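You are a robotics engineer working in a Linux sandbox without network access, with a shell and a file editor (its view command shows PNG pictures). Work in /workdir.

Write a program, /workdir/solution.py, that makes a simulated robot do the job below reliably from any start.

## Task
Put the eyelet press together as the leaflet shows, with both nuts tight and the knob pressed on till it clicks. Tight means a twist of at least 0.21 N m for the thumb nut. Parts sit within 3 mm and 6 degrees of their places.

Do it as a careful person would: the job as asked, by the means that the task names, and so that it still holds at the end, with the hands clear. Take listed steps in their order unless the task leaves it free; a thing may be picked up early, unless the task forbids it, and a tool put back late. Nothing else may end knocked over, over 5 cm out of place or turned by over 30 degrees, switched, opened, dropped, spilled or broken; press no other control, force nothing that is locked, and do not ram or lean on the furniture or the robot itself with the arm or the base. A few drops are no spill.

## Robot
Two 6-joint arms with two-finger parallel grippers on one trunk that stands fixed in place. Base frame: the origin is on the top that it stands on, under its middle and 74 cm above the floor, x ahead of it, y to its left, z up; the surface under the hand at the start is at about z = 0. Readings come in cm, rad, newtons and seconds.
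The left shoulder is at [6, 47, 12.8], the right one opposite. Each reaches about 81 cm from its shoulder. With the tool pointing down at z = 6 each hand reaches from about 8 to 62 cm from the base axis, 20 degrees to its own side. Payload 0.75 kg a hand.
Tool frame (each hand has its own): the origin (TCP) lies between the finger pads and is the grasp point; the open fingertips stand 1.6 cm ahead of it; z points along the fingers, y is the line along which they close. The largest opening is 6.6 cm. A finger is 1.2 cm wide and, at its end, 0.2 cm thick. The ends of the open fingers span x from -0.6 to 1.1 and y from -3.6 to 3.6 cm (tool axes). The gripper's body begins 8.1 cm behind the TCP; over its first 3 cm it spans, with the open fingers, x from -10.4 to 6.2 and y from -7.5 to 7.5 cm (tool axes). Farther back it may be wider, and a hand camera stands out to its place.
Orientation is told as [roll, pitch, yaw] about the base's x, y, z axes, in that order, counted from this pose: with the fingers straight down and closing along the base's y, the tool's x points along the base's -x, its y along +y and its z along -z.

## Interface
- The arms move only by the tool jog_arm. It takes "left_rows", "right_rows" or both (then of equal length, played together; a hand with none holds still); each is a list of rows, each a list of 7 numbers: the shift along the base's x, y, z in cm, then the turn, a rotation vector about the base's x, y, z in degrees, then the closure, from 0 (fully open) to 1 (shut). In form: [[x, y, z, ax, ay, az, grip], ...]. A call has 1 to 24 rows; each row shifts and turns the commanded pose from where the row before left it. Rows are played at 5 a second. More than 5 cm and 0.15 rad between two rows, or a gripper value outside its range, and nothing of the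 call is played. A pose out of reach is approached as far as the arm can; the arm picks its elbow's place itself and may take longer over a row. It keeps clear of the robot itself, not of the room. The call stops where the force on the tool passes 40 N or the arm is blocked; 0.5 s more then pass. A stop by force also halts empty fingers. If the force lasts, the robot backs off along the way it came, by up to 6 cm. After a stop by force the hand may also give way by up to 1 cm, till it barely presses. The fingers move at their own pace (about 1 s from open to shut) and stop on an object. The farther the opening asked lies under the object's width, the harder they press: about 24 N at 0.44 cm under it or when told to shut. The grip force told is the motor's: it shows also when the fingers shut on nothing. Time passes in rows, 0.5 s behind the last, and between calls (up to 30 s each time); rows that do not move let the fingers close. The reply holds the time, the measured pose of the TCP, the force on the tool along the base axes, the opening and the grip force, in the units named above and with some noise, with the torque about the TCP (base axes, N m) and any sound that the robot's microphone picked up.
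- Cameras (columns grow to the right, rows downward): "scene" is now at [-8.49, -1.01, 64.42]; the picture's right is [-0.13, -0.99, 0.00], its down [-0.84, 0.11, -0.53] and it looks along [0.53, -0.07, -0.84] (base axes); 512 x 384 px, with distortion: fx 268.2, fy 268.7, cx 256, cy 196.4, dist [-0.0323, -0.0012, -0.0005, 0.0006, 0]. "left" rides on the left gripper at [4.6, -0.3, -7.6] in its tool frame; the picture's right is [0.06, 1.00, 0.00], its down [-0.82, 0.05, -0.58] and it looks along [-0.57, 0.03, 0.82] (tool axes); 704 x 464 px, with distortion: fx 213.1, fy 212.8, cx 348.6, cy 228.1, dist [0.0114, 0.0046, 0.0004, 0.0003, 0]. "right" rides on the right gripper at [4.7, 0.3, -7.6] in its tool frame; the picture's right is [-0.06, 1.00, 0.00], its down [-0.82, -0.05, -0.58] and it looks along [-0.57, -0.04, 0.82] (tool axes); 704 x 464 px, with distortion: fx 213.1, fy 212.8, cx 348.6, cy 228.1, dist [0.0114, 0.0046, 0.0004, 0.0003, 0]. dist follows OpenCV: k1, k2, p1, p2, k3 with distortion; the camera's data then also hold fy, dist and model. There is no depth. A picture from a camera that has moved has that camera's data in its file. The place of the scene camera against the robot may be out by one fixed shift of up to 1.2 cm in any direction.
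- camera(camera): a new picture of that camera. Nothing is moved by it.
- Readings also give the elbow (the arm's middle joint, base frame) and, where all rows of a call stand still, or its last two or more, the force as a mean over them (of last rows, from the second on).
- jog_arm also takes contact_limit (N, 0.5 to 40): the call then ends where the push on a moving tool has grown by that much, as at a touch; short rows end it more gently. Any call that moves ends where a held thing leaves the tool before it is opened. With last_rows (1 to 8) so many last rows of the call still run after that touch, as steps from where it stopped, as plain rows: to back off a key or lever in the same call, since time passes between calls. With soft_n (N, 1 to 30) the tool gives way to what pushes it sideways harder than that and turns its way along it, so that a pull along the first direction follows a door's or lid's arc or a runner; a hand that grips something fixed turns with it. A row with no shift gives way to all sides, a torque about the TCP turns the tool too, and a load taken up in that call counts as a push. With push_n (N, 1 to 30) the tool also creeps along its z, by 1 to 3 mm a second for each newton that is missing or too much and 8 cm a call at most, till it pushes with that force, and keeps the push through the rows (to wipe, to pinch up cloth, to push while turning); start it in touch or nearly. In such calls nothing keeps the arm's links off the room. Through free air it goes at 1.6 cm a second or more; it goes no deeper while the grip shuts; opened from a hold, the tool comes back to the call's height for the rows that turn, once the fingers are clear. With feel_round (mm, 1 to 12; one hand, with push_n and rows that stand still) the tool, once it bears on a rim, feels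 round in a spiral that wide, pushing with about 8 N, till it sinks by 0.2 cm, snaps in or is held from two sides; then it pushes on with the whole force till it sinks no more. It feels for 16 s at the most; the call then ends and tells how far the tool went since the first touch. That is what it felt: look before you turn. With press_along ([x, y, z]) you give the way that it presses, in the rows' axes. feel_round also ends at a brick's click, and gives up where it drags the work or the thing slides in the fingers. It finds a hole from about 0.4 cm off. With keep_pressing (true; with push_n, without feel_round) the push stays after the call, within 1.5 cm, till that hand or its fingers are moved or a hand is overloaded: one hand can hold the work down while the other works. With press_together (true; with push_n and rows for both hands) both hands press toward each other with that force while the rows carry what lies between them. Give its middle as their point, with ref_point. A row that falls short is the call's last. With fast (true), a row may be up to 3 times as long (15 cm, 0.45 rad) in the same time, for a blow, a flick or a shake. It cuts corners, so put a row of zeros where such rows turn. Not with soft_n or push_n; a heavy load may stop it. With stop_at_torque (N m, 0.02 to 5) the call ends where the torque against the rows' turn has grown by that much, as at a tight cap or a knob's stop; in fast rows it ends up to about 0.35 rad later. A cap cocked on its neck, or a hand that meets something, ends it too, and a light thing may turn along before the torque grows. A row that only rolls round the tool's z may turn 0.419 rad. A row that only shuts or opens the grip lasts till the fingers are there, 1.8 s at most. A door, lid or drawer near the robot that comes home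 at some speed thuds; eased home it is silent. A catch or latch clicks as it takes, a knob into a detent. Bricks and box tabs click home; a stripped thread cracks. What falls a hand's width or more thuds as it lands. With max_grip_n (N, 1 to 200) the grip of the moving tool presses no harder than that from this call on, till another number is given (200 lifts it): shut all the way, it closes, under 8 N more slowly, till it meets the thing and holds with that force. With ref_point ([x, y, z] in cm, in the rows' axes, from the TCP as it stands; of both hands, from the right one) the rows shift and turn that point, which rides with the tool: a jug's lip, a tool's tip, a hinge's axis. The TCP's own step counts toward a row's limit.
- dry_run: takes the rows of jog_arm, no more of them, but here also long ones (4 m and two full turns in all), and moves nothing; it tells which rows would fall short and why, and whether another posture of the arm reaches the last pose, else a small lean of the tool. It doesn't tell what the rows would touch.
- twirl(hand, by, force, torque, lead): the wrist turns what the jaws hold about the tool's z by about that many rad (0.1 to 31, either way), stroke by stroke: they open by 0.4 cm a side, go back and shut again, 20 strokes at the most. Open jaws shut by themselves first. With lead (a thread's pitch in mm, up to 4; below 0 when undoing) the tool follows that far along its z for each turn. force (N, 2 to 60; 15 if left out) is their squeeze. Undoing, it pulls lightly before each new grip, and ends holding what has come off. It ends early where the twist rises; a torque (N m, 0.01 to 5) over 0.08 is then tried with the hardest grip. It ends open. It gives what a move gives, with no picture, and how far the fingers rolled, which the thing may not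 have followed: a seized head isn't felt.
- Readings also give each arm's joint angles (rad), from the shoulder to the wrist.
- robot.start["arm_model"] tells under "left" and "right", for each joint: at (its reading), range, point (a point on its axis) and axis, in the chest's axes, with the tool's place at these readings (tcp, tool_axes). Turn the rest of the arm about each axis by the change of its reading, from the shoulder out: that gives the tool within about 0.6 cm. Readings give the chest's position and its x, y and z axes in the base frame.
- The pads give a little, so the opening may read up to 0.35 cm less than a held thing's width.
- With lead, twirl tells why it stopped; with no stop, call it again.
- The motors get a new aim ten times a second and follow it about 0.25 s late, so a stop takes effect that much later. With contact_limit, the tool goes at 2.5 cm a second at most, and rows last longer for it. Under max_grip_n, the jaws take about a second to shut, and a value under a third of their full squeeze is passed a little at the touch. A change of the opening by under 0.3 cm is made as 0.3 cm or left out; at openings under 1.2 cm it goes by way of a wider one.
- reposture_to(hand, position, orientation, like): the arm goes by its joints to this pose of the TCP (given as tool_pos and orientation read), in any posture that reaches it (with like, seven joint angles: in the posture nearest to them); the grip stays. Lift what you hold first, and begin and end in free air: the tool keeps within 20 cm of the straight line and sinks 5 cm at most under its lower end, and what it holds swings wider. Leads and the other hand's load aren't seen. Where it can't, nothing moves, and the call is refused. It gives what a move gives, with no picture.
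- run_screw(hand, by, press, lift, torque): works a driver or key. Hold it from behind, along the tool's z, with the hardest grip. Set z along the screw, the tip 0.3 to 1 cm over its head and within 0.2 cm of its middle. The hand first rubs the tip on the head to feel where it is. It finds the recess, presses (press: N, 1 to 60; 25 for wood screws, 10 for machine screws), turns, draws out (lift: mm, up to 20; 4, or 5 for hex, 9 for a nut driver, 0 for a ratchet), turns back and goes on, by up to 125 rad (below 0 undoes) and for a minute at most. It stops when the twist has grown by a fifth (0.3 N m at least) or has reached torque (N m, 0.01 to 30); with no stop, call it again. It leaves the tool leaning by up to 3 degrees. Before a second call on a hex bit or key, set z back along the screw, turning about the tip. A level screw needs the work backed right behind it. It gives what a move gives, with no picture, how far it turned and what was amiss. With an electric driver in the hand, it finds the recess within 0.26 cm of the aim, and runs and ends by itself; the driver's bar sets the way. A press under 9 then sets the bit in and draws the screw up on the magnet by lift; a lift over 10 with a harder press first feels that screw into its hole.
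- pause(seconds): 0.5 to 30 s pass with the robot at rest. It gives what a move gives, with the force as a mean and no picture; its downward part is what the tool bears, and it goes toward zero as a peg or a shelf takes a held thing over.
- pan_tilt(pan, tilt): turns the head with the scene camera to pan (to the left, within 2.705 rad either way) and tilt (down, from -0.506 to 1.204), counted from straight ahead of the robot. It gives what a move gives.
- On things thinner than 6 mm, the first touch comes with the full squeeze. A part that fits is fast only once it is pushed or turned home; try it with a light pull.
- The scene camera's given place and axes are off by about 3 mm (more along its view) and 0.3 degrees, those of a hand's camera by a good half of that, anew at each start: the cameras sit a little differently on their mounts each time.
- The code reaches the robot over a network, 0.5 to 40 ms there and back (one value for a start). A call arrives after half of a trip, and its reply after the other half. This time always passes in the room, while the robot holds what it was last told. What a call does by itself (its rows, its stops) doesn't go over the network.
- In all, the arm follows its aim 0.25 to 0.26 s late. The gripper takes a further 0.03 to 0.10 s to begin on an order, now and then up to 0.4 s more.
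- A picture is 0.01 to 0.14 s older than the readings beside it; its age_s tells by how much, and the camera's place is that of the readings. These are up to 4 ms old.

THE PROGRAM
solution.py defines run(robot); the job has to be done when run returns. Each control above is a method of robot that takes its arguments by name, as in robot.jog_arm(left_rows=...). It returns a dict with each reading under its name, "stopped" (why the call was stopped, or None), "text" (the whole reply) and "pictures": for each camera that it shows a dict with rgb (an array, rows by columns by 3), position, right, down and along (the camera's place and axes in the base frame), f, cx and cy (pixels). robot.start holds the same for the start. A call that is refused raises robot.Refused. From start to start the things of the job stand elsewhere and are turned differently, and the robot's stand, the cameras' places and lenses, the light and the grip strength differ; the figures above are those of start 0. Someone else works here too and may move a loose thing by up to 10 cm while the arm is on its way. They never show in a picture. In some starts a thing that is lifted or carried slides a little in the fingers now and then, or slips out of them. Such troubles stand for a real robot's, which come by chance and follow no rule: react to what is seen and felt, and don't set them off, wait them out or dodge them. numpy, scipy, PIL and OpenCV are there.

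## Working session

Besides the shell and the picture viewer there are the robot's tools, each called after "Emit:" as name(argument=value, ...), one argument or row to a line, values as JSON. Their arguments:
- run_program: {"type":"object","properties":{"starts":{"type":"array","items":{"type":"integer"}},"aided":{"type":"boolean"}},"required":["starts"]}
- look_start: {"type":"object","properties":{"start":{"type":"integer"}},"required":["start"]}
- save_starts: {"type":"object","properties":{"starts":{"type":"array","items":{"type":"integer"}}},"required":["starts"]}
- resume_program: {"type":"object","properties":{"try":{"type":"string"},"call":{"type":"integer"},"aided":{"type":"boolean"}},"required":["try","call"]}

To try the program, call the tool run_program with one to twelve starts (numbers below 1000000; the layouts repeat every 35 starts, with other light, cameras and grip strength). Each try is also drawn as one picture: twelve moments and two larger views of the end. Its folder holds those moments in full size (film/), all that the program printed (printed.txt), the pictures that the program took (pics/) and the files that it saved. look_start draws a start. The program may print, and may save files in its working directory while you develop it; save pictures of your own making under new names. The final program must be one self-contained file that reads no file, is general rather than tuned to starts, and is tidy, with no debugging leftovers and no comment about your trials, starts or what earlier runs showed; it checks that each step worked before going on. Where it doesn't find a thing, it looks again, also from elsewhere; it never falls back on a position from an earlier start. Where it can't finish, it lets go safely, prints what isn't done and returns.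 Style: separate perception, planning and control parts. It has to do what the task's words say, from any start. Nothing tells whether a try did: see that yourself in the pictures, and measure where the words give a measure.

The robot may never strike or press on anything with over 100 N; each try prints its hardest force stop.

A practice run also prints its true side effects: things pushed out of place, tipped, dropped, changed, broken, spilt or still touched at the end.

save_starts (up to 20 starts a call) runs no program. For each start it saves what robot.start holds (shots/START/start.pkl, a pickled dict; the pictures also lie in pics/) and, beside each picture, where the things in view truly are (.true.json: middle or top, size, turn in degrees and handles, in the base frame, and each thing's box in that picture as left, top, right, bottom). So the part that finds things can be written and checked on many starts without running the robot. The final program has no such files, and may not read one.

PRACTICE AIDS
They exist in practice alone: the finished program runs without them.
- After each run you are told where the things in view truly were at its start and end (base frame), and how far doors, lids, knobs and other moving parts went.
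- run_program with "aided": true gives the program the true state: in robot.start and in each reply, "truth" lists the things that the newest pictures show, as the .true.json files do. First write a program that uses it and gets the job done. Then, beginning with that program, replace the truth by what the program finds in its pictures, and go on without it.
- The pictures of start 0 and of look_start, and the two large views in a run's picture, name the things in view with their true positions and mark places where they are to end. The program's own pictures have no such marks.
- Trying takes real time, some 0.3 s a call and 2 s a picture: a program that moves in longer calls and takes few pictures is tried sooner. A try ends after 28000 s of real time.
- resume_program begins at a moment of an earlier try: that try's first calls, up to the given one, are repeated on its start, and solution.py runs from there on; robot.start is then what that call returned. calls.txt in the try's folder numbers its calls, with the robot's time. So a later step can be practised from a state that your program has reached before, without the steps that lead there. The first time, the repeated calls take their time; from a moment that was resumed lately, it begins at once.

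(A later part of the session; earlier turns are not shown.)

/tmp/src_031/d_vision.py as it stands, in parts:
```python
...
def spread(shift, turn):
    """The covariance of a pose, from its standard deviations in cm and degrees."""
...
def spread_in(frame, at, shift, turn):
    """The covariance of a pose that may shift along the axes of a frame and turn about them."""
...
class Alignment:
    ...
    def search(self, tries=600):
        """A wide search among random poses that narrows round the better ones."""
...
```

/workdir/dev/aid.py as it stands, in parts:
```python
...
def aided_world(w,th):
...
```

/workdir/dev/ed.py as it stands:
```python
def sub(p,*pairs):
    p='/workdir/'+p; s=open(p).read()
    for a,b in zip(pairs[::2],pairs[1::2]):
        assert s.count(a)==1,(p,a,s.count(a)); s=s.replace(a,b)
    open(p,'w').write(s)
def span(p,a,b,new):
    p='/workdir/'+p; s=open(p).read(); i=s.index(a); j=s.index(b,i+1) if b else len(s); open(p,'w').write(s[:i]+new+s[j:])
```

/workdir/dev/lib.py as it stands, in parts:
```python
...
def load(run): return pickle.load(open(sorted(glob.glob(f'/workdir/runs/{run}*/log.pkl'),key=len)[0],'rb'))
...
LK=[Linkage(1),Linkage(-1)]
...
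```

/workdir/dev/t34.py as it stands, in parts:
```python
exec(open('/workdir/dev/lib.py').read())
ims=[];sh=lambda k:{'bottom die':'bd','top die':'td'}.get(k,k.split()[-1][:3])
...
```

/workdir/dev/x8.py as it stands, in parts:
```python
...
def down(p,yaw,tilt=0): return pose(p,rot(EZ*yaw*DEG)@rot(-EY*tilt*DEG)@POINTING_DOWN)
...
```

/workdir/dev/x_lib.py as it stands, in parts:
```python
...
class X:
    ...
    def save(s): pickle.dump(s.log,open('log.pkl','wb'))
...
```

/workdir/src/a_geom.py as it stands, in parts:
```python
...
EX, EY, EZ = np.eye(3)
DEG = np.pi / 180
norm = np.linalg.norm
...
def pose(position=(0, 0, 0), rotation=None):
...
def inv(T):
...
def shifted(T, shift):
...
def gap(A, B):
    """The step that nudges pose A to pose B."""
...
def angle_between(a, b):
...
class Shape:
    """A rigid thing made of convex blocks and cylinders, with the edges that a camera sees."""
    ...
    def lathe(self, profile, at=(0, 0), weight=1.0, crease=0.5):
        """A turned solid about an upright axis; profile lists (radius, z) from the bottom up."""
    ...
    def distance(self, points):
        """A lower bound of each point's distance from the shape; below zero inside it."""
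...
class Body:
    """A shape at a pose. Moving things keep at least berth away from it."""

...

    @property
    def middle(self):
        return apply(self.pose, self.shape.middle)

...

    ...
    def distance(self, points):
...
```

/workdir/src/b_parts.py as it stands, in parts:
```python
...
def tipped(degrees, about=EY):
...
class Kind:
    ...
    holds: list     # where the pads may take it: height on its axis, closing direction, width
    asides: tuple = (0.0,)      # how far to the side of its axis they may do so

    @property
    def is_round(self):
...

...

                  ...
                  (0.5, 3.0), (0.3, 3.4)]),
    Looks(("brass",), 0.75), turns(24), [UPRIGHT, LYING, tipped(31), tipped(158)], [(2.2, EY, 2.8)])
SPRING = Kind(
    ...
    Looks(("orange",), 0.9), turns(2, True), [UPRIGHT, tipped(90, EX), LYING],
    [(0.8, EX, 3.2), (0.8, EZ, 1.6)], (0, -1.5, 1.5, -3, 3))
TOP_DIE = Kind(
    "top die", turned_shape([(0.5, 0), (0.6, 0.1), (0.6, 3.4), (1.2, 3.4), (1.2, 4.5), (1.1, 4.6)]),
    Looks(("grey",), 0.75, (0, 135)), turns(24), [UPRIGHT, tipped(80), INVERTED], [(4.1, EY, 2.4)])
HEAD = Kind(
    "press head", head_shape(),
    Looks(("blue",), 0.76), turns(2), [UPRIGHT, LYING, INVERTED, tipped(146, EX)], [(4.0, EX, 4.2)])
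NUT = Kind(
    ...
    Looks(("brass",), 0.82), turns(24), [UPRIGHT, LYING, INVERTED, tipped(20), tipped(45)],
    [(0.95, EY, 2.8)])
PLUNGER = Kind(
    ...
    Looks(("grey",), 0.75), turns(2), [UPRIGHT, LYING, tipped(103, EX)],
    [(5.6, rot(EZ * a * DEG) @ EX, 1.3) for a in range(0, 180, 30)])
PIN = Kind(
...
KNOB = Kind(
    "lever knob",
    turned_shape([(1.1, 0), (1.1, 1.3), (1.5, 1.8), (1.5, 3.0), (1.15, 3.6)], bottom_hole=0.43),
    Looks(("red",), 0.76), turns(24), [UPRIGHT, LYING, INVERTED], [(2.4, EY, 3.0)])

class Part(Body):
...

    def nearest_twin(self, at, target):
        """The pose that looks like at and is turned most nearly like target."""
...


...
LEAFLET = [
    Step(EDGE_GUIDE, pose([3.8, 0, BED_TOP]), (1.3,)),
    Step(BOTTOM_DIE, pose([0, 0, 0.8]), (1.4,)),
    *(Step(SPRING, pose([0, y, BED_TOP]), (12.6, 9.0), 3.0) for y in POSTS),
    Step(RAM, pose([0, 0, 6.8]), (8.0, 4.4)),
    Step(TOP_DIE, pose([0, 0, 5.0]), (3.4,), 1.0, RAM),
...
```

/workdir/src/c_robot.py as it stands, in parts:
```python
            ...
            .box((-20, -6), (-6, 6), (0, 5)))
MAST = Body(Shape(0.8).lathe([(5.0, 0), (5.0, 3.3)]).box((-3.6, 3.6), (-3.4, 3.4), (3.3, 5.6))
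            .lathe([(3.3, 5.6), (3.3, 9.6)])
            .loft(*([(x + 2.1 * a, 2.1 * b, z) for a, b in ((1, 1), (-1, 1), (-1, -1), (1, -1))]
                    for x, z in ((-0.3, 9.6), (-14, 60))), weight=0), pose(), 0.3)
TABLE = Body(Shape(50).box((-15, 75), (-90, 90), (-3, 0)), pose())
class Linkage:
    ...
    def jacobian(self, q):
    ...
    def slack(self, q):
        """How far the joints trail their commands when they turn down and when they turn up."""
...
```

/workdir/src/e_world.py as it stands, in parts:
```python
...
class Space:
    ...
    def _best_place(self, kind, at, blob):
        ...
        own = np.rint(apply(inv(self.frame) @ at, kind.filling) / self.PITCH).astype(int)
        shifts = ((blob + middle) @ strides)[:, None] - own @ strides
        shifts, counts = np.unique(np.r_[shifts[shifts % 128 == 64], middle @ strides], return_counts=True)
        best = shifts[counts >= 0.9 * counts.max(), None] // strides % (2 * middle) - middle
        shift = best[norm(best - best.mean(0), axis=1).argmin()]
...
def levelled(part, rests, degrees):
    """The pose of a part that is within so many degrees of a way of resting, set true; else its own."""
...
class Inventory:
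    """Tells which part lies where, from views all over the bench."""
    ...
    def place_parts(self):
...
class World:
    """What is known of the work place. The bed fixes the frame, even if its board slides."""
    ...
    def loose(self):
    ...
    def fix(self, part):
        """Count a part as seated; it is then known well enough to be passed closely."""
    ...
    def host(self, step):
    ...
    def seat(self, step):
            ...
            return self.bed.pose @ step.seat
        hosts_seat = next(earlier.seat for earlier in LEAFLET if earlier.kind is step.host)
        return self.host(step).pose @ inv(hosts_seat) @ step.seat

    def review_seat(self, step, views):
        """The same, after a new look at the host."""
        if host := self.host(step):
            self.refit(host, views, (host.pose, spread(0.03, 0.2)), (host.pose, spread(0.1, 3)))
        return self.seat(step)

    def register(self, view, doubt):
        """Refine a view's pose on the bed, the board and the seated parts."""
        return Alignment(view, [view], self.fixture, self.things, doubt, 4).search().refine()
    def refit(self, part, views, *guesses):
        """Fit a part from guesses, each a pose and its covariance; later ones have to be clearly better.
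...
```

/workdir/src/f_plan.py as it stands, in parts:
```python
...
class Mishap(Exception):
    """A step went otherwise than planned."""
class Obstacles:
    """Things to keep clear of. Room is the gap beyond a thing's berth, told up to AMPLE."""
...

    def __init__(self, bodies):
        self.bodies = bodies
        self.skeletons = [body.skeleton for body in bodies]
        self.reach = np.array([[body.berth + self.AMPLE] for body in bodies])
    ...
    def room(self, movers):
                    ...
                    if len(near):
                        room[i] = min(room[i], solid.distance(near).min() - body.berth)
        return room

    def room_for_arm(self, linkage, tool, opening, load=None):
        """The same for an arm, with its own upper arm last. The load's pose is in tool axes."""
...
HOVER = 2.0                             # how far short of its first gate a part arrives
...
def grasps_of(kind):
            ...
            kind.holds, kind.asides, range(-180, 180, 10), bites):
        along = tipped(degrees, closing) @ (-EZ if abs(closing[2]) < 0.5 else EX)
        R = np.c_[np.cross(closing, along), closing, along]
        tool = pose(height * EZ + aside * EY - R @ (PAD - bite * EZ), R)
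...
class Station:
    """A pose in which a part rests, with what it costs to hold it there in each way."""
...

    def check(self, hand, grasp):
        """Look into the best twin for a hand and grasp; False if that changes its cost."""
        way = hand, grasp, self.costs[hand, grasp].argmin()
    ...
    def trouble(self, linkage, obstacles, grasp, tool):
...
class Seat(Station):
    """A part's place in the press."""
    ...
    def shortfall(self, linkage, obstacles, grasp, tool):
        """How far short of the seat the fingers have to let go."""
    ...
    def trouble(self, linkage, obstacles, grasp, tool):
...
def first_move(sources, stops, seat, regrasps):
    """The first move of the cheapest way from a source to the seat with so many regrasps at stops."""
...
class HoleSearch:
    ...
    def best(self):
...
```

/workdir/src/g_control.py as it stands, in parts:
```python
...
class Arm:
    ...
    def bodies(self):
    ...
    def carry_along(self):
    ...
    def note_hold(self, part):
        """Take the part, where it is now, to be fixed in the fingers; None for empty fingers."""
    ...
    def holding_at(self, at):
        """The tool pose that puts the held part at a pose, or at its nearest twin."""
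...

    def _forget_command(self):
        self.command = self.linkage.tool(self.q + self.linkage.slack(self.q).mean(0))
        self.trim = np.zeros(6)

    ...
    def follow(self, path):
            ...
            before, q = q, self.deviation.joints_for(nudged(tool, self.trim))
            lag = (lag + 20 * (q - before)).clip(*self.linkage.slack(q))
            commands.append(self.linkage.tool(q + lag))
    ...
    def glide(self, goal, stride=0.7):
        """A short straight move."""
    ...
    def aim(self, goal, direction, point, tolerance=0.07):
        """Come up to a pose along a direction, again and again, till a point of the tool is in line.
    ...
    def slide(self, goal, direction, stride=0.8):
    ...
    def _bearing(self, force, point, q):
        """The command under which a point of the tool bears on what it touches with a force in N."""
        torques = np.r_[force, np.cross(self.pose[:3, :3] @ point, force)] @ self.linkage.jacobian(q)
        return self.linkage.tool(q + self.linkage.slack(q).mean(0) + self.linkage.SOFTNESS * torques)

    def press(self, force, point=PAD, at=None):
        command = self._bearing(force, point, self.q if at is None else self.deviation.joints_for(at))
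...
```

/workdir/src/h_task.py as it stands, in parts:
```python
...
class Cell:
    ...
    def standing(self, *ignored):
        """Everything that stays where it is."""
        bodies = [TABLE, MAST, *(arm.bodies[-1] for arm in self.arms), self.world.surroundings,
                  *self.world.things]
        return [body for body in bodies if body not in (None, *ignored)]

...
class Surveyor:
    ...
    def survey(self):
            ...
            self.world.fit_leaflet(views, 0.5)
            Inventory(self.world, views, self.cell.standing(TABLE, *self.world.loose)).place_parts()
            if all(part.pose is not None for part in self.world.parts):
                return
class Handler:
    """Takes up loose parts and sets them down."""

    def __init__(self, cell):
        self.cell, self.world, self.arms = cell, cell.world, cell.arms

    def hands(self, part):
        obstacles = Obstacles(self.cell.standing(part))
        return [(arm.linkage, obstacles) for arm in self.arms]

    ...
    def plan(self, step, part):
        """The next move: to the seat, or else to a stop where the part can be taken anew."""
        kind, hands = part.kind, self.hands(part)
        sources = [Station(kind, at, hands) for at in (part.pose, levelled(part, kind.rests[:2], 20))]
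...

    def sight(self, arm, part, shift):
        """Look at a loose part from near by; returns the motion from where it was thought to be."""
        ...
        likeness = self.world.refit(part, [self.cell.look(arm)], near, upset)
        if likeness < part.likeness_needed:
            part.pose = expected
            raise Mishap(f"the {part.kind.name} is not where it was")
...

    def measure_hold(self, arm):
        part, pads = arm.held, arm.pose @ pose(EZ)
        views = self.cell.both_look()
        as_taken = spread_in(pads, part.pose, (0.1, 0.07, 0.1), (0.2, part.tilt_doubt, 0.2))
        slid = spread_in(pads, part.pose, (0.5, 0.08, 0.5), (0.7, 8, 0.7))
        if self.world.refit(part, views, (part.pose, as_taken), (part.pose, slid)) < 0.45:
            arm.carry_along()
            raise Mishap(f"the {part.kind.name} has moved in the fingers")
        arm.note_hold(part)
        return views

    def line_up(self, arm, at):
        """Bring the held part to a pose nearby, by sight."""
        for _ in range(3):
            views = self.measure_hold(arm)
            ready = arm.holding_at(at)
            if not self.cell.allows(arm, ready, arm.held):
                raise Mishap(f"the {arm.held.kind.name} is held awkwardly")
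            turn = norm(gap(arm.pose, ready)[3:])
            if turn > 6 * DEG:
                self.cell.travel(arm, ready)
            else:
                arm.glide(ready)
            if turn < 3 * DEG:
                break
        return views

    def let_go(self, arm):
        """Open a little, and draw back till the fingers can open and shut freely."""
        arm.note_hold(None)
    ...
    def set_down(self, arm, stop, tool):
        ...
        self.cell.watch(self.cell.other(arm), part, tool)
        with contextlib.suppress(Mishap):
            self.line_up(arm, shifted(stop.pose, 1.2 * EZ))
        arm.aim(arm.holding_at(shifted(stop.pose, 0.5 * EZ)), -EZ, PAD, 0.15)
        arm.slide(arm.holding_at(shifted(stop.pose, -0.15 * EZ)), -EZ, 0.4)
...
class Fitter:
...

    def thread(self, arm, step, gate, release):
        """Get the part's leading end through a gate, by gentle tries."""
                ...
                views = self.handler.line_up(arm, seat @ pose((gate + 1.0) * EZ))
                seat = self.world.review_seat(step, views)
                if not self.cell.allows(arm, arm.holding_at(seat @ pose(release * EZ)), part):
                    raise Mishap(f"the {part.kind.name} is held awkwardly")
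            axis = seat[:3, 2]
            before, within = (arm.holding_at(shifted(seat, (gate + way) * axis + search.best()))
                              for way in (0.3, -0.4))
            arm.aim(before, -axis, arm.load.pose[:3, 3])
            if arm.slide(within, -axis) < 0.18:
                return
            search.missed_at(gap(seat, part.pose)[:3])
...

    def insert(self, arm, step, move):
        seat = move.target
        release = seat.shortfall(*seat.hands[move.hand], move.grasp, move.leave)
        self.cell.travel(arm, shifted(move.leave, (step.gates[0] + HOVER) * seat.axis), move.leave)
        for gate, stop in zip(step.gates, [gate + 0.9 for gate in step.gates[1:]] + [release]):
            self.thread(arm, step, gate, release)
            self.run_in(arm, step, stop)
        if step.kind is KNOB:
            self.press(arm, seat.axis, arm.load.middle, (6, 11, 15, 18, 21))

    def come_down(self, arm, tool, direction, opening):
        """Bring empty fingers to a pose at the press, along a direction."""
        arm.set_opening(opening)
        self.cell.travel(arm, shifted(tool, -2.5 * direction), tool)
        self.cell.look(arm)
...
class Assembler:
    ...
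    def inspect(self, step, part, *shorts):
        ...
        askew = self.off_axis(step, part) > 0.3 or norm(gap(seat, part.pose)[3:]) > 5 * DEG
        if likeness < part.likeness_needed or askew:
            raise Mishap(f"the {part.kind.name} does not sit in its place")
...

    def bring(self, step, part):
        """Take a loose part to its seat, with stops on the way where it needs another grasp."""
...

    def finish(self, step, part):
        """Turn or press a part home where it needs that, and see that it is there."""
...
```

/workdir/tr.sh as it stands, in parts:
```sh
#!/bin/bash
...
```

```bash
cd /workdir && cat > /tmp/c.py <<'E'
exec(open('/workdir/dev/lib.py').read())
import re,collections
D=pickle.load(open('runs/034_start0/dry.pkl','rb'))
C=collections.Counter(re.sub(r'-?[\d.]{2,}','N',r['text'])[:230] for T,r in D)
for k,v in C.most_common(6): print(v,repr(k))
print(D[0][1].keys())
rows=[]
for i,(T,r) in enumerate(D):
    bad='row 2' in r['text'] or 'rows 1' in r['text']
    b=LK[0].bodies(T,3.5); tg=MAST if i%3==2 else b[5]
    f=min(tg.distance(x.skeleton).min() for x in b[:2]); g=tg.distance(b[2].skeleton).min(); u=b[4].distance(np.vstack([x.corners for x in b[:3]])).min()
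    rows.append((i%3==2,bad,f,g,u,norm(T[:2,3]-([0,0] if i%3==2 else [6,47])),T[2,3]))
R=np.array(rows)
for m in (0,1):
    X=R[R[:,0]==m]; print('mast' if m else 'base',len(X),X[:,1].sum())
    for c,n in ((2,'fing'),(3,'grip'),(4,'upper'),(5,'r')):
        print(' ',n,' '.join('%d:%d/%d'%(k,X[(X[:,c]//1==k),1].sum(),(X[:,c]//1==k).sum()) for k in range(0,20 if c==5 else 12) if (X[:,c]//1==k).any()))
E
python3 /tmp/c.py
```

```text
951 'every row is in reach'
209 'left hand would fall short: row 1, 2 (row 1: joint 6 at its end (1 is at the shoulder); short by N cm and N rad; another posture of the arm reaches the last pose)'
116 "left hand would fall short: row 2 (row 2: the arm would meet the robot's body; short by N cm and N rad; no clear posture reaches the last pose from here)"
71 "left hand would fall short: row 2 (row 2: the arm would meet the robot's body; short by N cm and N rad; no clear posture reaches the last pose from here; it does with the tool turned by [N, N, N] rad about the base axes)"
46 'left hand would fall short: row 1, 2 (row 1: joint 5 at its end (1 is at the shoulder); short by N cm and N rad; another posture of the arm reaches the last pose)'
41 'left hand would fall short: row 1 (row 1: joint 5 at its end (1 is at the shoulder); short by N cm and N rad; another posture of the arm reaches the last pose)'
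dict_keys(['stopped', 'text', 'every row is in reach', 'truth', 'pictures'])
base 1000 196.0
  fing 0:18/21 1:48/65 2:59/86 3:42/96 4:13/87 5:5/83 6:3/74 7:5/87 8:2/71 9:0/72 10:0/57 11:0/35
  grip 0:6/7 1:14/18 2:22/38 3:32/68 4:27/72 5:17/76 6:27/100 7:21/87 8:12/66 9:9/76 10:5/58 11:4/57
  upper 2:52/85 3:43/106 4:43/116 5:25/90 6:20/82 7:4/55 8:6/67 9:2/61 10:1/59 11:0/54
  r 11:53/87 12:44/79 13:36/76 14:26/97 15:9/80 16:4/86 17:4/70 18:2/71 19:5/67
mast 500 8.0
  fing 0:3/31 1:1/76 2:0/107 3:1/89 4:1/69 5:0/37 6:2/39 7:0/24 8:0/15 9:0/7 10:0/3 11:0/3
  grip 0:0/47 1:2/90 2:0/101 3:2/78 4:2/56 5:0/40 6:0/32 7:2/24 8:0/12 9:0/7 10:0/8 11:0/2
  upper 
  r 5:0/12 6:0/18 7:3/43 8:1/54 9:0/64 10:1/55 11:0/45 12:1/46 13:1/47 14:0/49 15:1/67
```

```bash
cd /workdir && cat > /tmp/c.py <<'E'
exec(open('/workdir/dev/lib.py').read())
import re,collections
D=pickle.load(open('runs/034_start0/dry.pkl','rb'))
P=[];Y=[];U=[];TT=[]
for i,(T,r) in enumerate(D):
    bad="row 2: the arm would meet" in r['text']
    if not bad and 'every' not in r['text']: continue
    b=LK[0].bodies(T,3.5)
    if i%3==2:
        if bad: print('mast',T[:3,3],[round(MAST.distance(x.skeleton).min(),1) for x in b[:4]],r['text'][40:100])
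        continue
    TT.append(shifted(T,[-6,-47,0])); P.append(np.vstack([x.skeleton for x in b[:3]])-[6,47,0]); Y.append(bad); U.append(b[4].distance(np.vstack([x.corners for x in b[:3]])).min())
P=np.array(P);Y=np.array(Y);U=np.array(U);TT=np.array(TT); print(len(Y),Y.sum())
from scipy.optimize import minimize
def fit(name,f,x0):
    L=lambda x:np.logaddexp(0,np.where(Y,1,-1)*f(x)/.4).clip(0,6).sum()
    x=minimize(L,x0,method='Powell').x; d=f(x); print(name,x,'false good',((d>0)&Y).sum(),'false bad',((d<0)&~Y).sum(),'worst',np.sort(d[Y])[-12:]); return d
def cyl(x): return np.maximum(np.hypot(P[...,0]-x[0],P[...,1])-x[1],P[...,2]-x[2]).min(1)
def box(x): return np.maximum(np.maximum(P[...,0]-x[0],abs(P[...,1])-x[1]),P[...,2]-x[2]).min(1)
def sph(x): return (norm(P-[x[0],0,x[2]],axis=2)-x[1]).min(1)
fit('cyl',cyl,[0,11,10]); fit('box',box,[10,10,10]); d=fit('sph',sph,[0,12,4])
def two(x): return np.minimum(box(x),U-x[3])
d=fit('box+upper',two,[10,10,10,3])
E
python3 /tmp/c.py
```

```text
mast [ 8.52 -2.63  1.96] [np.float64(3.7), np.float64(0.4), np.float64(1.1), np.float64(6.1)] : the arm would meet the robot's body; short by 0.4 cm and 0
mast [3.3  6.51 4.89] [np.float64(0.6), np.float64(2.5), np.float64(3.8), np.float64(9.3)] : the arm would meet the robot's body; short by 0.4 cm and 0
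808 186
cyl [ 0.13 11.13  8.33] false good 15 false bad 14 worst [0.1  0.13 0.13 0.13 0.14 0.18 0.23 0.24 0.31 0.37 0.4  0.51]
box [9.96 9.04 8.3 ] false good 31 false bad 35 worst [0.54 0.54 0.61 0.65 0.7  0.71 0.75 0.98 1.14 1.25 1.26 1.35]
sph [ 0.12 11.63  3.08] false good 25 false bad 21 worst [0.19 0.21 0.24 0.29 0.29 0.31 0.42 0.45 0.5  0.55 0.57 0.58]
box+upper [  9.97   9.04   8.3  -23.81] false good 31 false bad 35 worst [0.53 0.54 0.61 0.65 0.69 0.71 0.75 0.98 1.13 1.25 1.26 1.35]
```

```bash
cd /workdir && cat > /tmp/e.py <<'E'
exec(open('dev/ed.py').read())
H,G,P,W,B,C=('src/'+n+'.py' for n in ('h_task','g_control','f_plan','e_world','b_parts','c_robot'))
sub(C,'''MAST = Body(''','''GUARDS = [Body(Shape(0.8).lathe([(11.1, 0), (11.1, 8.3)]), pose([6, y, 0]), 0.7)
          for y in (47, -47)]       # the robot keeps its hands out of these, round the arms' bases
MAST = Body(''')
sub(B,'''    asides: tuple = (0.0,)      # how far to the side of its axis they may do so
''','''    asides: tuple = (0.0,)      # how far to the side of its axis they may do so
    weight: float = 0.3         # N
''','''[(2.2, EY, 2.8)])''','''[(2.2, EY, 2.8)], weight=0.8)''',
'''[(0.8, EX, 3.2), (0.8, EZ, 1.6)], (0, -1.5, 1.5, -3, 3))''','''[(0.8, EX, 3.2), (0.8, EZ, 1.6)], (0, -1.5, 1.5, -3, 3), weight=2.2)''',
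'''[(4.1, EY, 2.4)])''','''[(4.1, EY, 2.4)], weight=0.8)''',
'''[(4.0, EX, 4.2)])''','''[(4.0, EX, 4.2)], weight=2.4)''',
'''range(0, 180, 30)])''','''range(0, 180, 30)], weight=2.2)''')
span(B,'    @property\n    def likeness_needed','    def nearest_twin','')
sub(G,'''    def _forget_command(self):
        self.command = self.linkage.tool(self.q + self.linkage.slack(self.q).mean(0))
''','''    def _flex(self, force, point, q):
        """How far the joints give when a point of the tool exerts a force in N."""
        wrench = np.r_[force, np.cross(self.linkage.tool(q)[:3, :3] @ point, force)]
        return self.linkage.SOFTNESS * (wrench @ self.linkage.jacobian(q))

    def _slack(self, q):
        burden = self._flex(self.held.kind.weight * EZ, self.load.middle, q) if self.held else 0
        return self.linkage.slack(q) + burden

    def _forget_command(self):
        self.command = self.linkage.tool(self.q + self.linkage.slack(self.q).mean(0))
''','''.clip(*self.linkage.slack(q))''','''.clip(*self._slack(q))''')
span(G,'        torques = np.r_[force','    def press','''        return self.linkage.tool(q + self._slack(q).mean(0) + self._flex(force, point, q))

''')
span(W,'    def review_seat','    def register','''    def review_seat(self, step, views):
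        """The same, after a new look at the host."""
        if host := self.host(step):
            at = self.seat(step_of(step.host))
            self.refit(host, views, (at, spread(0.06, (0.7, 0.3, 0.3))), (at, spread(0.15, (4, 1, 0.7))))
        return self.seat(step)

''')
sub(W,'''        hosts_seat = next(earlier.seat for earlier in LEAFLET if earlier.kind is step.host)
        return self.host(step).pose @ inv(hosts_seat) @ step.seat
''','''        return self.host(step).pose @ inv(step_of(step.host).seat) @ step.seat
''')
open(B,'a').write('''

def step_of(kind):
    return next(step for step in LEAFLET if step.kind is kind)
''')
sub(P,'''    def __init__(self, bodies):
        self.bodies = bodies
''','''    def __init__(self, bodies, daring=0.0):
        self.bodies, self.daring = bodies, daring
''','''solid.distance(near).min() - body.berth)
        return room
''','''solid.distance(near).min() - body.berth)
        return room + self.daring
''','''    def check(self, hand, grasp):
''','''    def shun(self, tool):
        """Make holds dearer that are like one that has failed."""
        alike = np.einsum("gtij,ij->gt", self.tools[..., :3, :3], tool[:3, :3]) > 2.8
        self.costs += 0.5 * (alike & (norm(self.tools[..., :3, 3] - tool[:3, 3], axis=2) < 2))

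    def check(self, hand, grasp):
''')
sub(H,'''        bodies = [TABLE, MAST, *(arm.bodies[-1] for arm in self.arms), self.world.surroundings,
                  *self.world.things]
''','''        bodies = [TABLE, MAST, *GUARDS, self.world.surroundings, *self.world.things]
''','''            Inventory(self.world, views, self.cell.standing(TABLE, *self.world.loose)).place_parts()
''','''            fixed = self.cell.standing(TABLE, *GUARDS, *self.world.loose)
            Inventory(self.world, views, fixed + [arm.bodies[-1] for arm in self.arms]).place_parts()
''','''    def hands(self, part):
        obstacles = Obstacles(self.cell.standing(part))
''','''    def hands(self, part, daring=0.0):
        obstacles = Obstacles(self.cell.standing(part), daring)
''','''    """Takes up loose parts and sets them down."""

    def __init__(self, cell):
        self.cell, self.world, self.arms = cell, cell.world, cell.arms
''','''    """Takes up loose parts and sets them down."""

    def __init__(self, cell):
        self.cell, self.world, self.arms = cell, cell.world, cell.arms
        self.failed = []    # tool poses of moves that went wrong
''','likeness < part.likeness_needed:\n            part.pose = expected','likeness < max(0.62 - 0.1 * part.setbacks, 0.4):\n            part.pose = expected',
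'likeness < part.likeness_needed or askew','likeness < max(0.72 - 0.05 * part.setbacks, 0.55) or askew')
span(H,'        kind, hands = part.kind, self.hands(part)','    def sight','''        kind = part.kind
        seat = Seat(step, self.world.seat(step), self.hands(part))
        for daring in (0, 0.25):
            sources = [Station(kind, at, self.hands(part, daring))
                       for at in (part.pose, levelled(part, kind.rests[:2], 20))]
            for station, tool in itertools.product((*sources, seat), self.failed):
                station.shun(tool)
            for regrasps in range(3):
                if move := first_move(sources, self.stops(part, kind.rests[:regrasps]), seat, regrasps):
                    return move
        raise Mishap(f"no way to take the {kind.name} to its place")

''')
span(H,'    def measure_hold','    def let_go','''    def measure_hold(self, arm):
        """See how the part lies in the fingers; returns the views, or none if they don't show it."""
        part, pads = arm.held, arm.pose @ pose(EZ)
        views = self.cell.both_look()
        as_taken = spread_in(pads, part.pose, (0.1, 0.07, 0.1), (0.2, part.tilt_doubt, 0.2))
        slid = spread_in(pads, part.pose, (0.5, 0.08, 0.5), (0.7, 8, 0.7))
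        if self.world.refit(part, views, (part.pose, as_taken), (part.pose, slid)) < 0.45:
            arm.carry_along()
            return []
        arm.note_hold(part)
        return views

    def line_up(self, arm, at):
        """Bring the held part to a pose nearby, by sight; returns the last views of it."""
        for _ in range(3):
            views = self.measure_hold(arm)
            ready = arm.holding_at(at)
            if not self.cell.allows(arm, ready, arm.held):
                raise Mishap(f"the {arm.held.kind.name} is held awkwardly")
            turn = norm(gap(arm.pose, ready)[3:])
            if turn > 6 * DEG:
                self.cell.travel(arm, ready)
            else:
                arm.glide(ready)
            if turn < 3 * DEG:
                break
        return views

''')
sub(H,'''        with contextlib.suppress(Mishap):
            self.line_up(arm, shifted(stop.pose, 1.2 * EZ))
''','''        self.line_up(arm, shifted(stop.pose, 1.2 * EZ))
''','def thread(self, arm, step, gate, release):','def thread(self, arm, step, gate):','''                seat = self.world.review_seat(step, views)
                if not self.cell.allows(arm, arm.holding_at(seat @ pose(release * EZ)), part):
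''','''                if not views:
                    raise Mishap(f"the {part.kind.name} has moved in the fingers")
                seat = self.world.review_seat(step, views)
                if not self.cell.allows(arm, arm.holding_at(seat @ pose(step.drop * EZ)), part):
''','''            before, within = (arm.holding_at(shifted(seat, (gate + way) * axis + search.best()))
                              for way in (0.3, -0.4))
            arm.aim(before, -axis, arm.load.pose[:3, 3])
            if arm.slide(within, -axis) < 0.18:
''','''            entry = arm.holding_at(shifted(seat, gate * axis + search.best()))
            arm.aim(shifted(entry, 0.3 * axis), -axis, arm.load.pose[:3, 3])
            if all(arm.slide(shifted(entry, -depth * axis), -axis) < 0.23 for depth in (0.4, 0.75)):
''')
span(H,'    def insert(','    def come_down','''    def insert(self, arm, step, move):
        seat = move.target
        self.cell.travel(arm, shifted(move.leave, (step.gates[0] + HOVER) * seat.axis), move.leave)
        self.thread(arm, step, step.gates[0])
        for gate in step.gates[1:]:
            self.run_in(arm, step, gate + 0.9)
            self.thread(arm, step, gate)
        if step.kind is KNOB:
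            self.press(arm, seat.axis, arm.load.middle, (3, 6, 11, 15, 18, 21))
        else:
            release = seat.shortfall(*seat.hands[move.hand], move.grasp, arm.holding_at(seat.pose))
            self.run_in(arm, step, min(release, step.drop))

''')
span(H,'    def bring(','    def finish','''    def carry(self, step, part, move):
        """Make one move; returns whether that has brought the part to its seat."""
        arm = self.arms[move.hand]
        if not self.handler.grip(arm, part, move):
            return False
        self.handler.lift(arm, self.way_out(step, part))
        if not isinstance(move.target, Seat):
            self.handler.set_down(arm, move.target, move.leave)
            return False
        for each in self.arms:
            each.sounds.clear()
        self.fitter.insert(arm, step, move)
        self.handler.let_go(arm)
        return True

    def bring(self, step, part):
        """Take a loose part to its seat, with stops on the way where it needs another grasp."""
        for _ in range(6):
            move = self.handler.plan(step, part)
            try:
                if self.carry(step, part, move):
                    return
            except Mishap:
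                self.handler.failed += [move.take, move.leave]
                raise
        raise Mishap(f"the {part.kind.name} could not be brought to its place")

''')
E
python3 /tmp/e.py && cat dev/t17.py; cat > dev/t17.py <<'E'
exec(open('/workdir/dev/lib.py').read()); exec(open('/workdir/dev/aid.py').read())
class FA: pass
for s in ([int(a) for a in sys.argv[2:]] or range(int(sys.argv[1]),35,2)):
    c=Cell.__new__(Cell); c.world=w=World(); c.arms=[FA(),FA()]
    for a,L in zip(c.arms,LK): a.linkage=L
    aided_world(w,json.load(open(f'/workdir/shots/{s}/pics/000_scene.true.json'))['things']); h=Handler(c); out=[]; t0=time.time()
    for st in LEAFLET:
        p=next(p for p in w.loose if p.kind is st.kind); o=''
        if p.pose is None: o='?'
        else:
          try:
            for k in range(5):
                m=h.plan(st,p); lean=angle_between(m.take[:3,2],-EZ)/DEG; room=Obstacles(c.standing(p)).room_for_arm(LK[m.hand],m.take,m.grasp.wide).min()
                o+='LR'[m.hand]+'%.0f'%lean+('!' if room<0 else '')
                if isinstance(m.target,Seat): break
                p.pose=m.target.pose
          except Mishap: o+='NONE'
        if len(o)>3 or o=='?': out.append(st.kind.name.split()[-1]+':'+o)
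        p.pose=w.seat(st); w.fix(p)
    print(s,'%.0fs'%(time.time()-t0),*out,flush=True)
E
export OMP_NUM_THREADS=1; (python3 dev/t17.py 0 > /tmp/p0 2>&1 & python3 dev/t17.py 1 > /tmp/p1 2>&1; wait); sort -n /tmp/p0 /tmp/p1
```

```text
exec(open('/workdir/dev/lib.py').read()); exec(open('/workdir/dev/aid.py').read())
class R: pass
for s in map(int,sys.argv[1:]):
    r=R(); r.start=pickle.load(open(f'/workdir/shots/{s}/start.pkl','rb')); c=Cell(r); w=c.world; aided_world(w,json.load(open(f'/workdir/shots/{s}/pics/000_scene.true.json'))['things']); A=Handler(c); print('start',s,w.bed.pose[:2,3])
    for st in LEAFLET:
      p=next(p for p in w.parts if p.kind is st.kind and p not in w.seated)
      for k in range(4 if st.kind.name.split()[-1] in os.environ.get('K',st.kind.name) else 0):
        t=time.time()
        try:
            m=A.plan(st,p); L=LK[m.hand]; f=lambda T:'lean %2.0f az %4.0f q5 %4.0f str %.1f'%(angle_between(T[:3,2],-EZ)/DEG,np.arctan2(T[1,2],T[0,2])/DEG,L.joints(T)[5]/DEG,L.strain(T))
            if k or not isinstance(m.target,Seat) or os.environ.get('V'): print(' ',st.kind.name.ljust(14),m.hand,'c',m.grasp.cost,'w',m.grasp.width,'|',f(m.take),'|',f(m.leave),apply(inv(w.bed.pose)@m.target.pose,p.shape.middle).round(),'%.1fs'%(time.time()-t))
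            if isinstance(m.target,Seat): break
            p.pose=m.target.pose
        except Mishap as e: print(' ',e,'%.1fs'%(time.time()-t)); break
      p.pose=w.seat(st); w.fix(p)
0 22s
1 27s plunger:L20R0
2 19s
3 54s knob:NONE
4 26s plunger:L23R0
5 19s
6 27s plunger:L10R0
7 18s
8 20s
9 15s
10 70s guide:L40L0 plunger:L23L0 knob:NONE
11 15s
12 22s
13 27s plunger:L10R0
14 19s
15 22s
16 21s
17 18s
18 23s
19 20s
20 19s
21 24s
22 21s
23 20s
24 46s spring:L33!
25 17s
26 22s
27 23s
28 26s plunger:L10R0
29 24s
30 26s
31 83s nut:R18!R30L0
32 21s
33 19s
34 72s guide:L40R50R0 plunger:L13R0
```

```bash
cd /workdir && python3 - <<'E'
import json,numpy as np
for s in range(35):
    th=json.load(open(f'shots/{s}/pics/000_scene.true.json'))['things']
    for t in th:
        c=t.get('centre') or t.get('top'); d=np.hypot(c[0]-6,abs(c[1])-47)
        if d<14.5: print(s,t['name'],c,t['tilt'],t['yaw'],'%.1f'%d)
from PIL import Image
im=Image.new('RGB',(1000,450))
for k,s in enumerate((3,10)):
    t=[t for t in json.load(open(f'shots/{s}/pics/000_scene.true.json'))['things'] if t['name']=='lever knob'][0]; b=t['box']; cx,cy=(b[0]+b[2])/2,(b[1]+b[3])/2
    im.paste(Image.open(f'shots/{s}/pics/000_scene.png').crop((cx-40,cy-45,cx+60,cy+45)).resize((500,450),Image.LANCZOS),(500*k,0))
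im.save('view/a.png')
E
```

```text
3 lever knob [18.8, -50.7, 1.5] 90 5.0 13.3
5 return spring [14.3, 36.8, 1.1] 90 -92.0 13.2
7 lever knob [4.0, -33.0, 1.8] 0 -90.0 14.1
10 lever knob [3.2, -33.9, 1.5] 90 92.0 13.4
21 lever knob [7.5, -32.8, 1.5] 90 97.0 14.3
24 return spring [15.0, 36.4, 1.1] 90 -76.0 13.9
25 lever knob [17.9, -40.1, 2.7] 0 78.0 13.8
26 return spring [13.8, 35.5, 3.2] 0 -81.0 13.9
32 return spring [14.2, 36.5, 1.1] 90 -88.0 13.3
```

View /workdir/view/a.png

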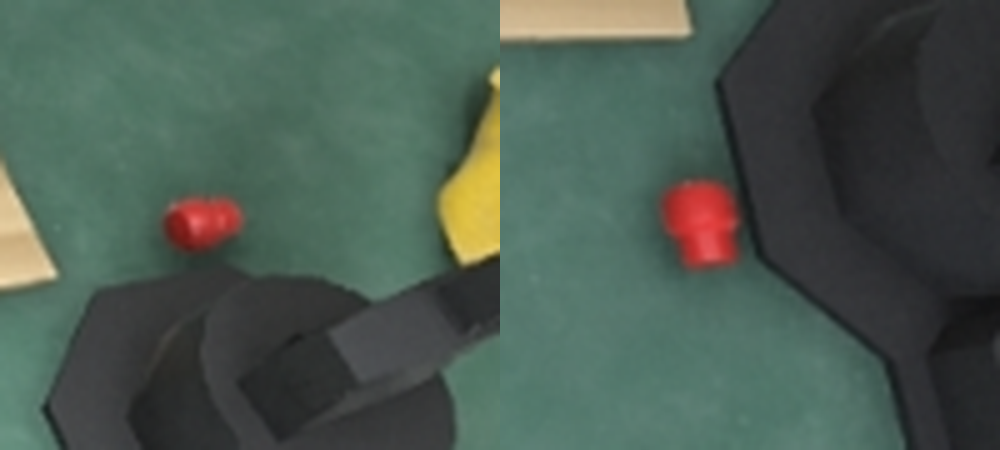

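```bash
cd /workdir && cat > /tmp/e.py <<'E'
exec(open('dev/ed.py').read())
H,G,P,W,B,C=('src/'+n+'.py' for n in ('h_task','g_control','f_plan','e_world','b_parts','c_robot'))
sub(B,'[(2.4, EY, 3.0)])','[(2.4, EY, 3.0), (1.8, EZ, 3.6)])','[(0.95, EY, 2.8)])','[(0.95, EY, 2.8), (0.75, EZ, 1.5)])')
E
python3 /tmp/e.py; export OMP_NUM_THREADS=1; (python3 dev/t17.py 0 3 31 7 > /tmp/p0 2>&1 & python3 dev/t17.py 1 10 21 33 9 > /tmp/p1 2>&1; wait); sort -n /tmp/p0 /tmp/p1; W=150 ./tr.sh 033_start48 575 640 | grep -v opening
```

```text
3 93s knob:NONE
7 17s
9 19s
10 108s guide:L40L0 plunger:L23L0 knob:NONE
21 28s
31 127s nut:R15!R42
33 23s
576 stroke [0.54 0.56 0.64 0.62 0.58 0.59 0.4 ] False [-0.22 0.09 0.04]
587 stroke [ 0.4 0.34 0.23 -0.01 0.13 0.11 0.35] False [0. 0.1 0.01]
590 refit thumb nut [ -0.3 -0.4 -7.1 mm 0.0 -0.1 -0.0] 0.98 at [ -0.3 -62.1 130.5 mm 0.0 -0.1 0.0] [589, 590]
590 STEP 9 plunger real 1727
590 plan L 0.0 | [35. 22.8 6.4] lean 10 az -152 q5 -59 | [20.6 -2.2 6.3] lean 10 az 30 q5 71 Station 6.9s
593 refit plunger [ 10.8 4.7 0.0 mm 6.4 -12.1 -0.4] 1.11 at [ 64.5 312.1 1.8 mm 5.7 -6.7 -0.0] [593]
595 refit plunger [ -1.7 -0.9 -0.6 mm -0.8 1.5 0.1] 0.83 at [ 62.8 311.2 1.2 mm 4.8 -5.2 0.0] [595]
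596 aim -13,-6,-9 | -0.3 -0.3 -0.2 F -0.3 0.1 2.0
598 slide -21,-4,94 -10,-8,-8 | 0.0 -0.2 -0.1 F 0.3 -0.9 1.6
607 refit plunger [ 8.1 5.5 2.9 mm 7.3 -11.2 0.0] 1.02 at [-68.2 68.4 14.0 mm 11.2 -17.0 -0.0] [606, 607]
607 !! MISHAP the plunger is held awkwardly
608 !! MISHAP something is in the way of the left hand
608 aim -95,-21,-6 | 0.1 0.5 -1.7 F -3.1 0.5 2.0
617 refit plunger [ 0.6 -0.0 -0.9 mm 0.3 0.0 -0.0] 1.04 at [119.7 222.6 14.2 mm 0.6 0.3 0.0] [616, 617]
620 aim -17,13,-18 -5,0,-2 | -0.2 0.1 0.2 F 0.5 -0.5 0.6
622 slide -2,-0,24 3,-6,17 | -0.2 -0.2 0.1 F -0.9 0.2 6.6
626 refit plunger [ 0.1 0.4 0.1 mm 0.3 0.3 -0.0] 0.97 at [120.4 219.8 0.3 mm 0.1 0.1 0.0] [625, 626]
626 plan L 0.0 | [41.3 13.6 6.3] lean 10 az 135 q5 1 | [20.6 -2.2 6.3] lean 10 az 30 q5 71 Station 6.0s
630 refit plunger [ 0.5 -0.3 -0.0 mm -0.0 -0.1 -0.0] 0.96 at [120.8 219.5 0.3 mm 0.0 0.0 0.0] [630]
632 refit plunger [ -0.8 0.3 -0.0 mm 0.0 0.0 -0.0] 0.83 at [120.1 219.8 0.2 mm 0.1 0.0 -0.0] [632]
633 aim -2,-2,4 | 0.1 0.2 -0.2 F 4.0 -4.4 0.6
635 slide 4,5,82 0,12,-40 | 0.2 0.0 0.3 F 2.0 -1.6 1.2
```

```bash
cd /workdir && cat > /tmp/c.py <<'E'
exec(open('/workdir/dev/lib.py').read()); exec(open('/workdir/dev/aid.py').read())
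class FA: pass
for s in (3,10):
    c=Cell.__new__(Cell); c.world=w=World(); c.arms=[FA(),FA()]
    for a,L in zip(c.arms,LK): a.linkage=L
    aided_world(w,json.load(open(f'/workdir/shots/{s}/pics/000_scene.true.json'))['things']); h=Handler(c)
    for st in LEAFLET[:-1]:
        p=next(p for p in w.loose if p.kind is st.kind); p.pose=w.seat(st); w.fix(p)
    p=w.loose[0]; H=h.hands(p); S=Station(KNOB,p.pose,H); print(sum(g.width==3.6 for g in S.grasps),len(S.grasps))
    seen=set()
    for i,g in enumerate(S.grasps):
        if g.width==3.6 and g.cost==0:
            for t in range(24):
                T=S.tools[i,t]; k=tuple(T[:3,:3].round(2).ravel()+0)
                if S.costs[1,i,t]<9 and k not in seen and round(angle_between(T[:3,2],-EZ)/DEG)%15==0: seen.add(k); r=H[1][1].room_for_arm(LK[1],T,g.wide); print(s,T[:3,2],T[:3,0],'%.1f'%S.costs[1,i,t],r.argmin(),r.min().round(1),S.trouble(*H[1],g,T))
E
python3 /tmp/c.py | head -30
```

```text
108 216
3 [ 0. -0. -1.] [1.   0.09 0.  ] 3.1 20 -3.6 inf
3 [ 0.26  0.02 -0.97] [0.96 0.08 0.26] 3.2 20 -4.3 inf
3 [-0.26 -0.02 -0.97] [ 0.96  0.08 -0.26] 3.8 3 -0.6 inf
108 216
10 [-0.01  0.26 -0.97] [-0.03  0.97  0.26] 4.7 20 -4.3 inf
```

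```bash
cd /workdir && cat > /tmp/e.py <<'E'
exec(open('dev/ed.py').read())
H,G,P,W,B,C=('src/'+n+'.py' for n in ('h_task','g_control','f_plan','e_world','b_parts','c_robot'))
sub(B,'(1.8, EZ, 3.6)])','(1.8, EZ, 3.6), (1.8, -EZ, 3.6)])','(0.75, EZ, 1.5)])','(0.75, EZ, 1.5), (0.75, -EZ, 1.5)])')
sub(P,'''        along = tipped(degrees, closing) @ (-EZ if abs(closing[2]) < 0.5 else EX)
''','''        by_its_ends = abs(closing[2]) > 0.5
        if by_its_ends and kind.is_round and abs(degrees) > 10:
            continue
        along = tipped(degrees, closing) @ (EX if by_its_ends else -EZ)
''')
E
python3 /tmp/e.py; export OMP_NUM_THREADS=1; (python3 dev/t17.py 0 3 31 > /tmp/p0 2>&1 & python3 dev/t17.py 1 10 > /tmp/p1 2>&1; wait); sort -n /tmp/p0 /tmp/p1; cat > /tmp/m2.py <<'E'
exec(open('/tmp/m.py').read().split('I=Inventory')[0])
import cProfile,pstats,tracemalloc
I=Inventory(w,views,scn)
pr=cProfile.Profile(); pr.enable(); I.place_parts(); pr.disable(); pstats.Stats(pr).sort_stats('cumtime').print_stats(16)
E
python3 /tmp/m2.py | tail -22 | cut -c1-130
```

```text
3 40s knob:R25R30
10 56s guide:L40L0 plunger:L23L0 knob:R30R40
31 74s nut:R15!R42
   Ordered by: cumulative time
   List reduced from 276 to 16 due to restriction <16>

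   ncalls  tottime  percall  cumtime  percall filename:lineno(function)
        1    0.001    0.001   69.079   69.079 /workdir/src/e_world.py:160(place_parts)
       13    0.002    0.000   69.078    5.314 /workdir/src/e_world.py:201(_find)
       26    0.004    0.000   54.746    2.106 /workdir/src/e_world.py:196(_search)
      807    0.177    0.000   51.656    0.064 /workdir/src/e_world.py:170(_fit)
      807    0.038    0.000   49.225    0.061 /workdir/src/e_world.py:312(refit)
      807    0.717    0.001   32.243    0.040 /workdir/src/d_vision.py:186(search)
     3975    5.218    0.001   23.022    0.006 /workdir/src/d_vision.py:201(merit)
      388    5.538    0.014   16.432    0.042 /workdir/src/d_vision.py:50(edge_distance)
   188042    4.159    0.000   14.707    0.000 /workdir/src/a_geom.py:251(hides)
     1602    0.011    0.000   13.819    0.009 /workdir/src/d_vision.py:182(_trace)
     8528    0.023    0.000   13.796    0.002 /workdir/src/d_vision.py:183(<genexpr>)
     6926    0.421    0.000   13.773    0.002 /workdir/src/d_vision.py:131(__init__)
      903    0.033    0.000   11.661    0.013 /workdir/src/e_world.py:120(placements)
    13109    0.927    0.000   11.323    0.001 /workdir/src/d_vision.py:100(shows)
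     8970    8.539    0.001   10.046    0.001 /workdir/src/e_world.py:109(_best_place)
```

```bash
cd /workdir && cat > /tmp/e.py <<'E'
exec(open('dev/ed.py').read())
H,G,P,W,B,C=('src/'+n+'.py' for n in ('h_task','g_control','f_plan','e_world','b_parts','c_robot'))
sub(W,'''        shifts = ((blob + middle) @ strides)[:, None] - own @ strides
        shifts, counts = np.unique(np.r_[shifts[shifts % 128 == 64], middle @ strides], return_counts=True)
''','''        pairs = np.nonzero(blob[:, None, 2] == own[:, 2])
        shifts = (blob @ strides)[pairs[0]] - (own @ strides)[pairs[1]]
        shifts, counts = np.unique(np.r_[shifts, 0] + middle @ strides, return_counts=True)
''')
E
python3 /tmp/e.py; python3 /tmp/m.py | tail -1; python3 mk.py - && python3 -c "import solution"
```

```text
placed peak 283 now 213 t 77.0
```

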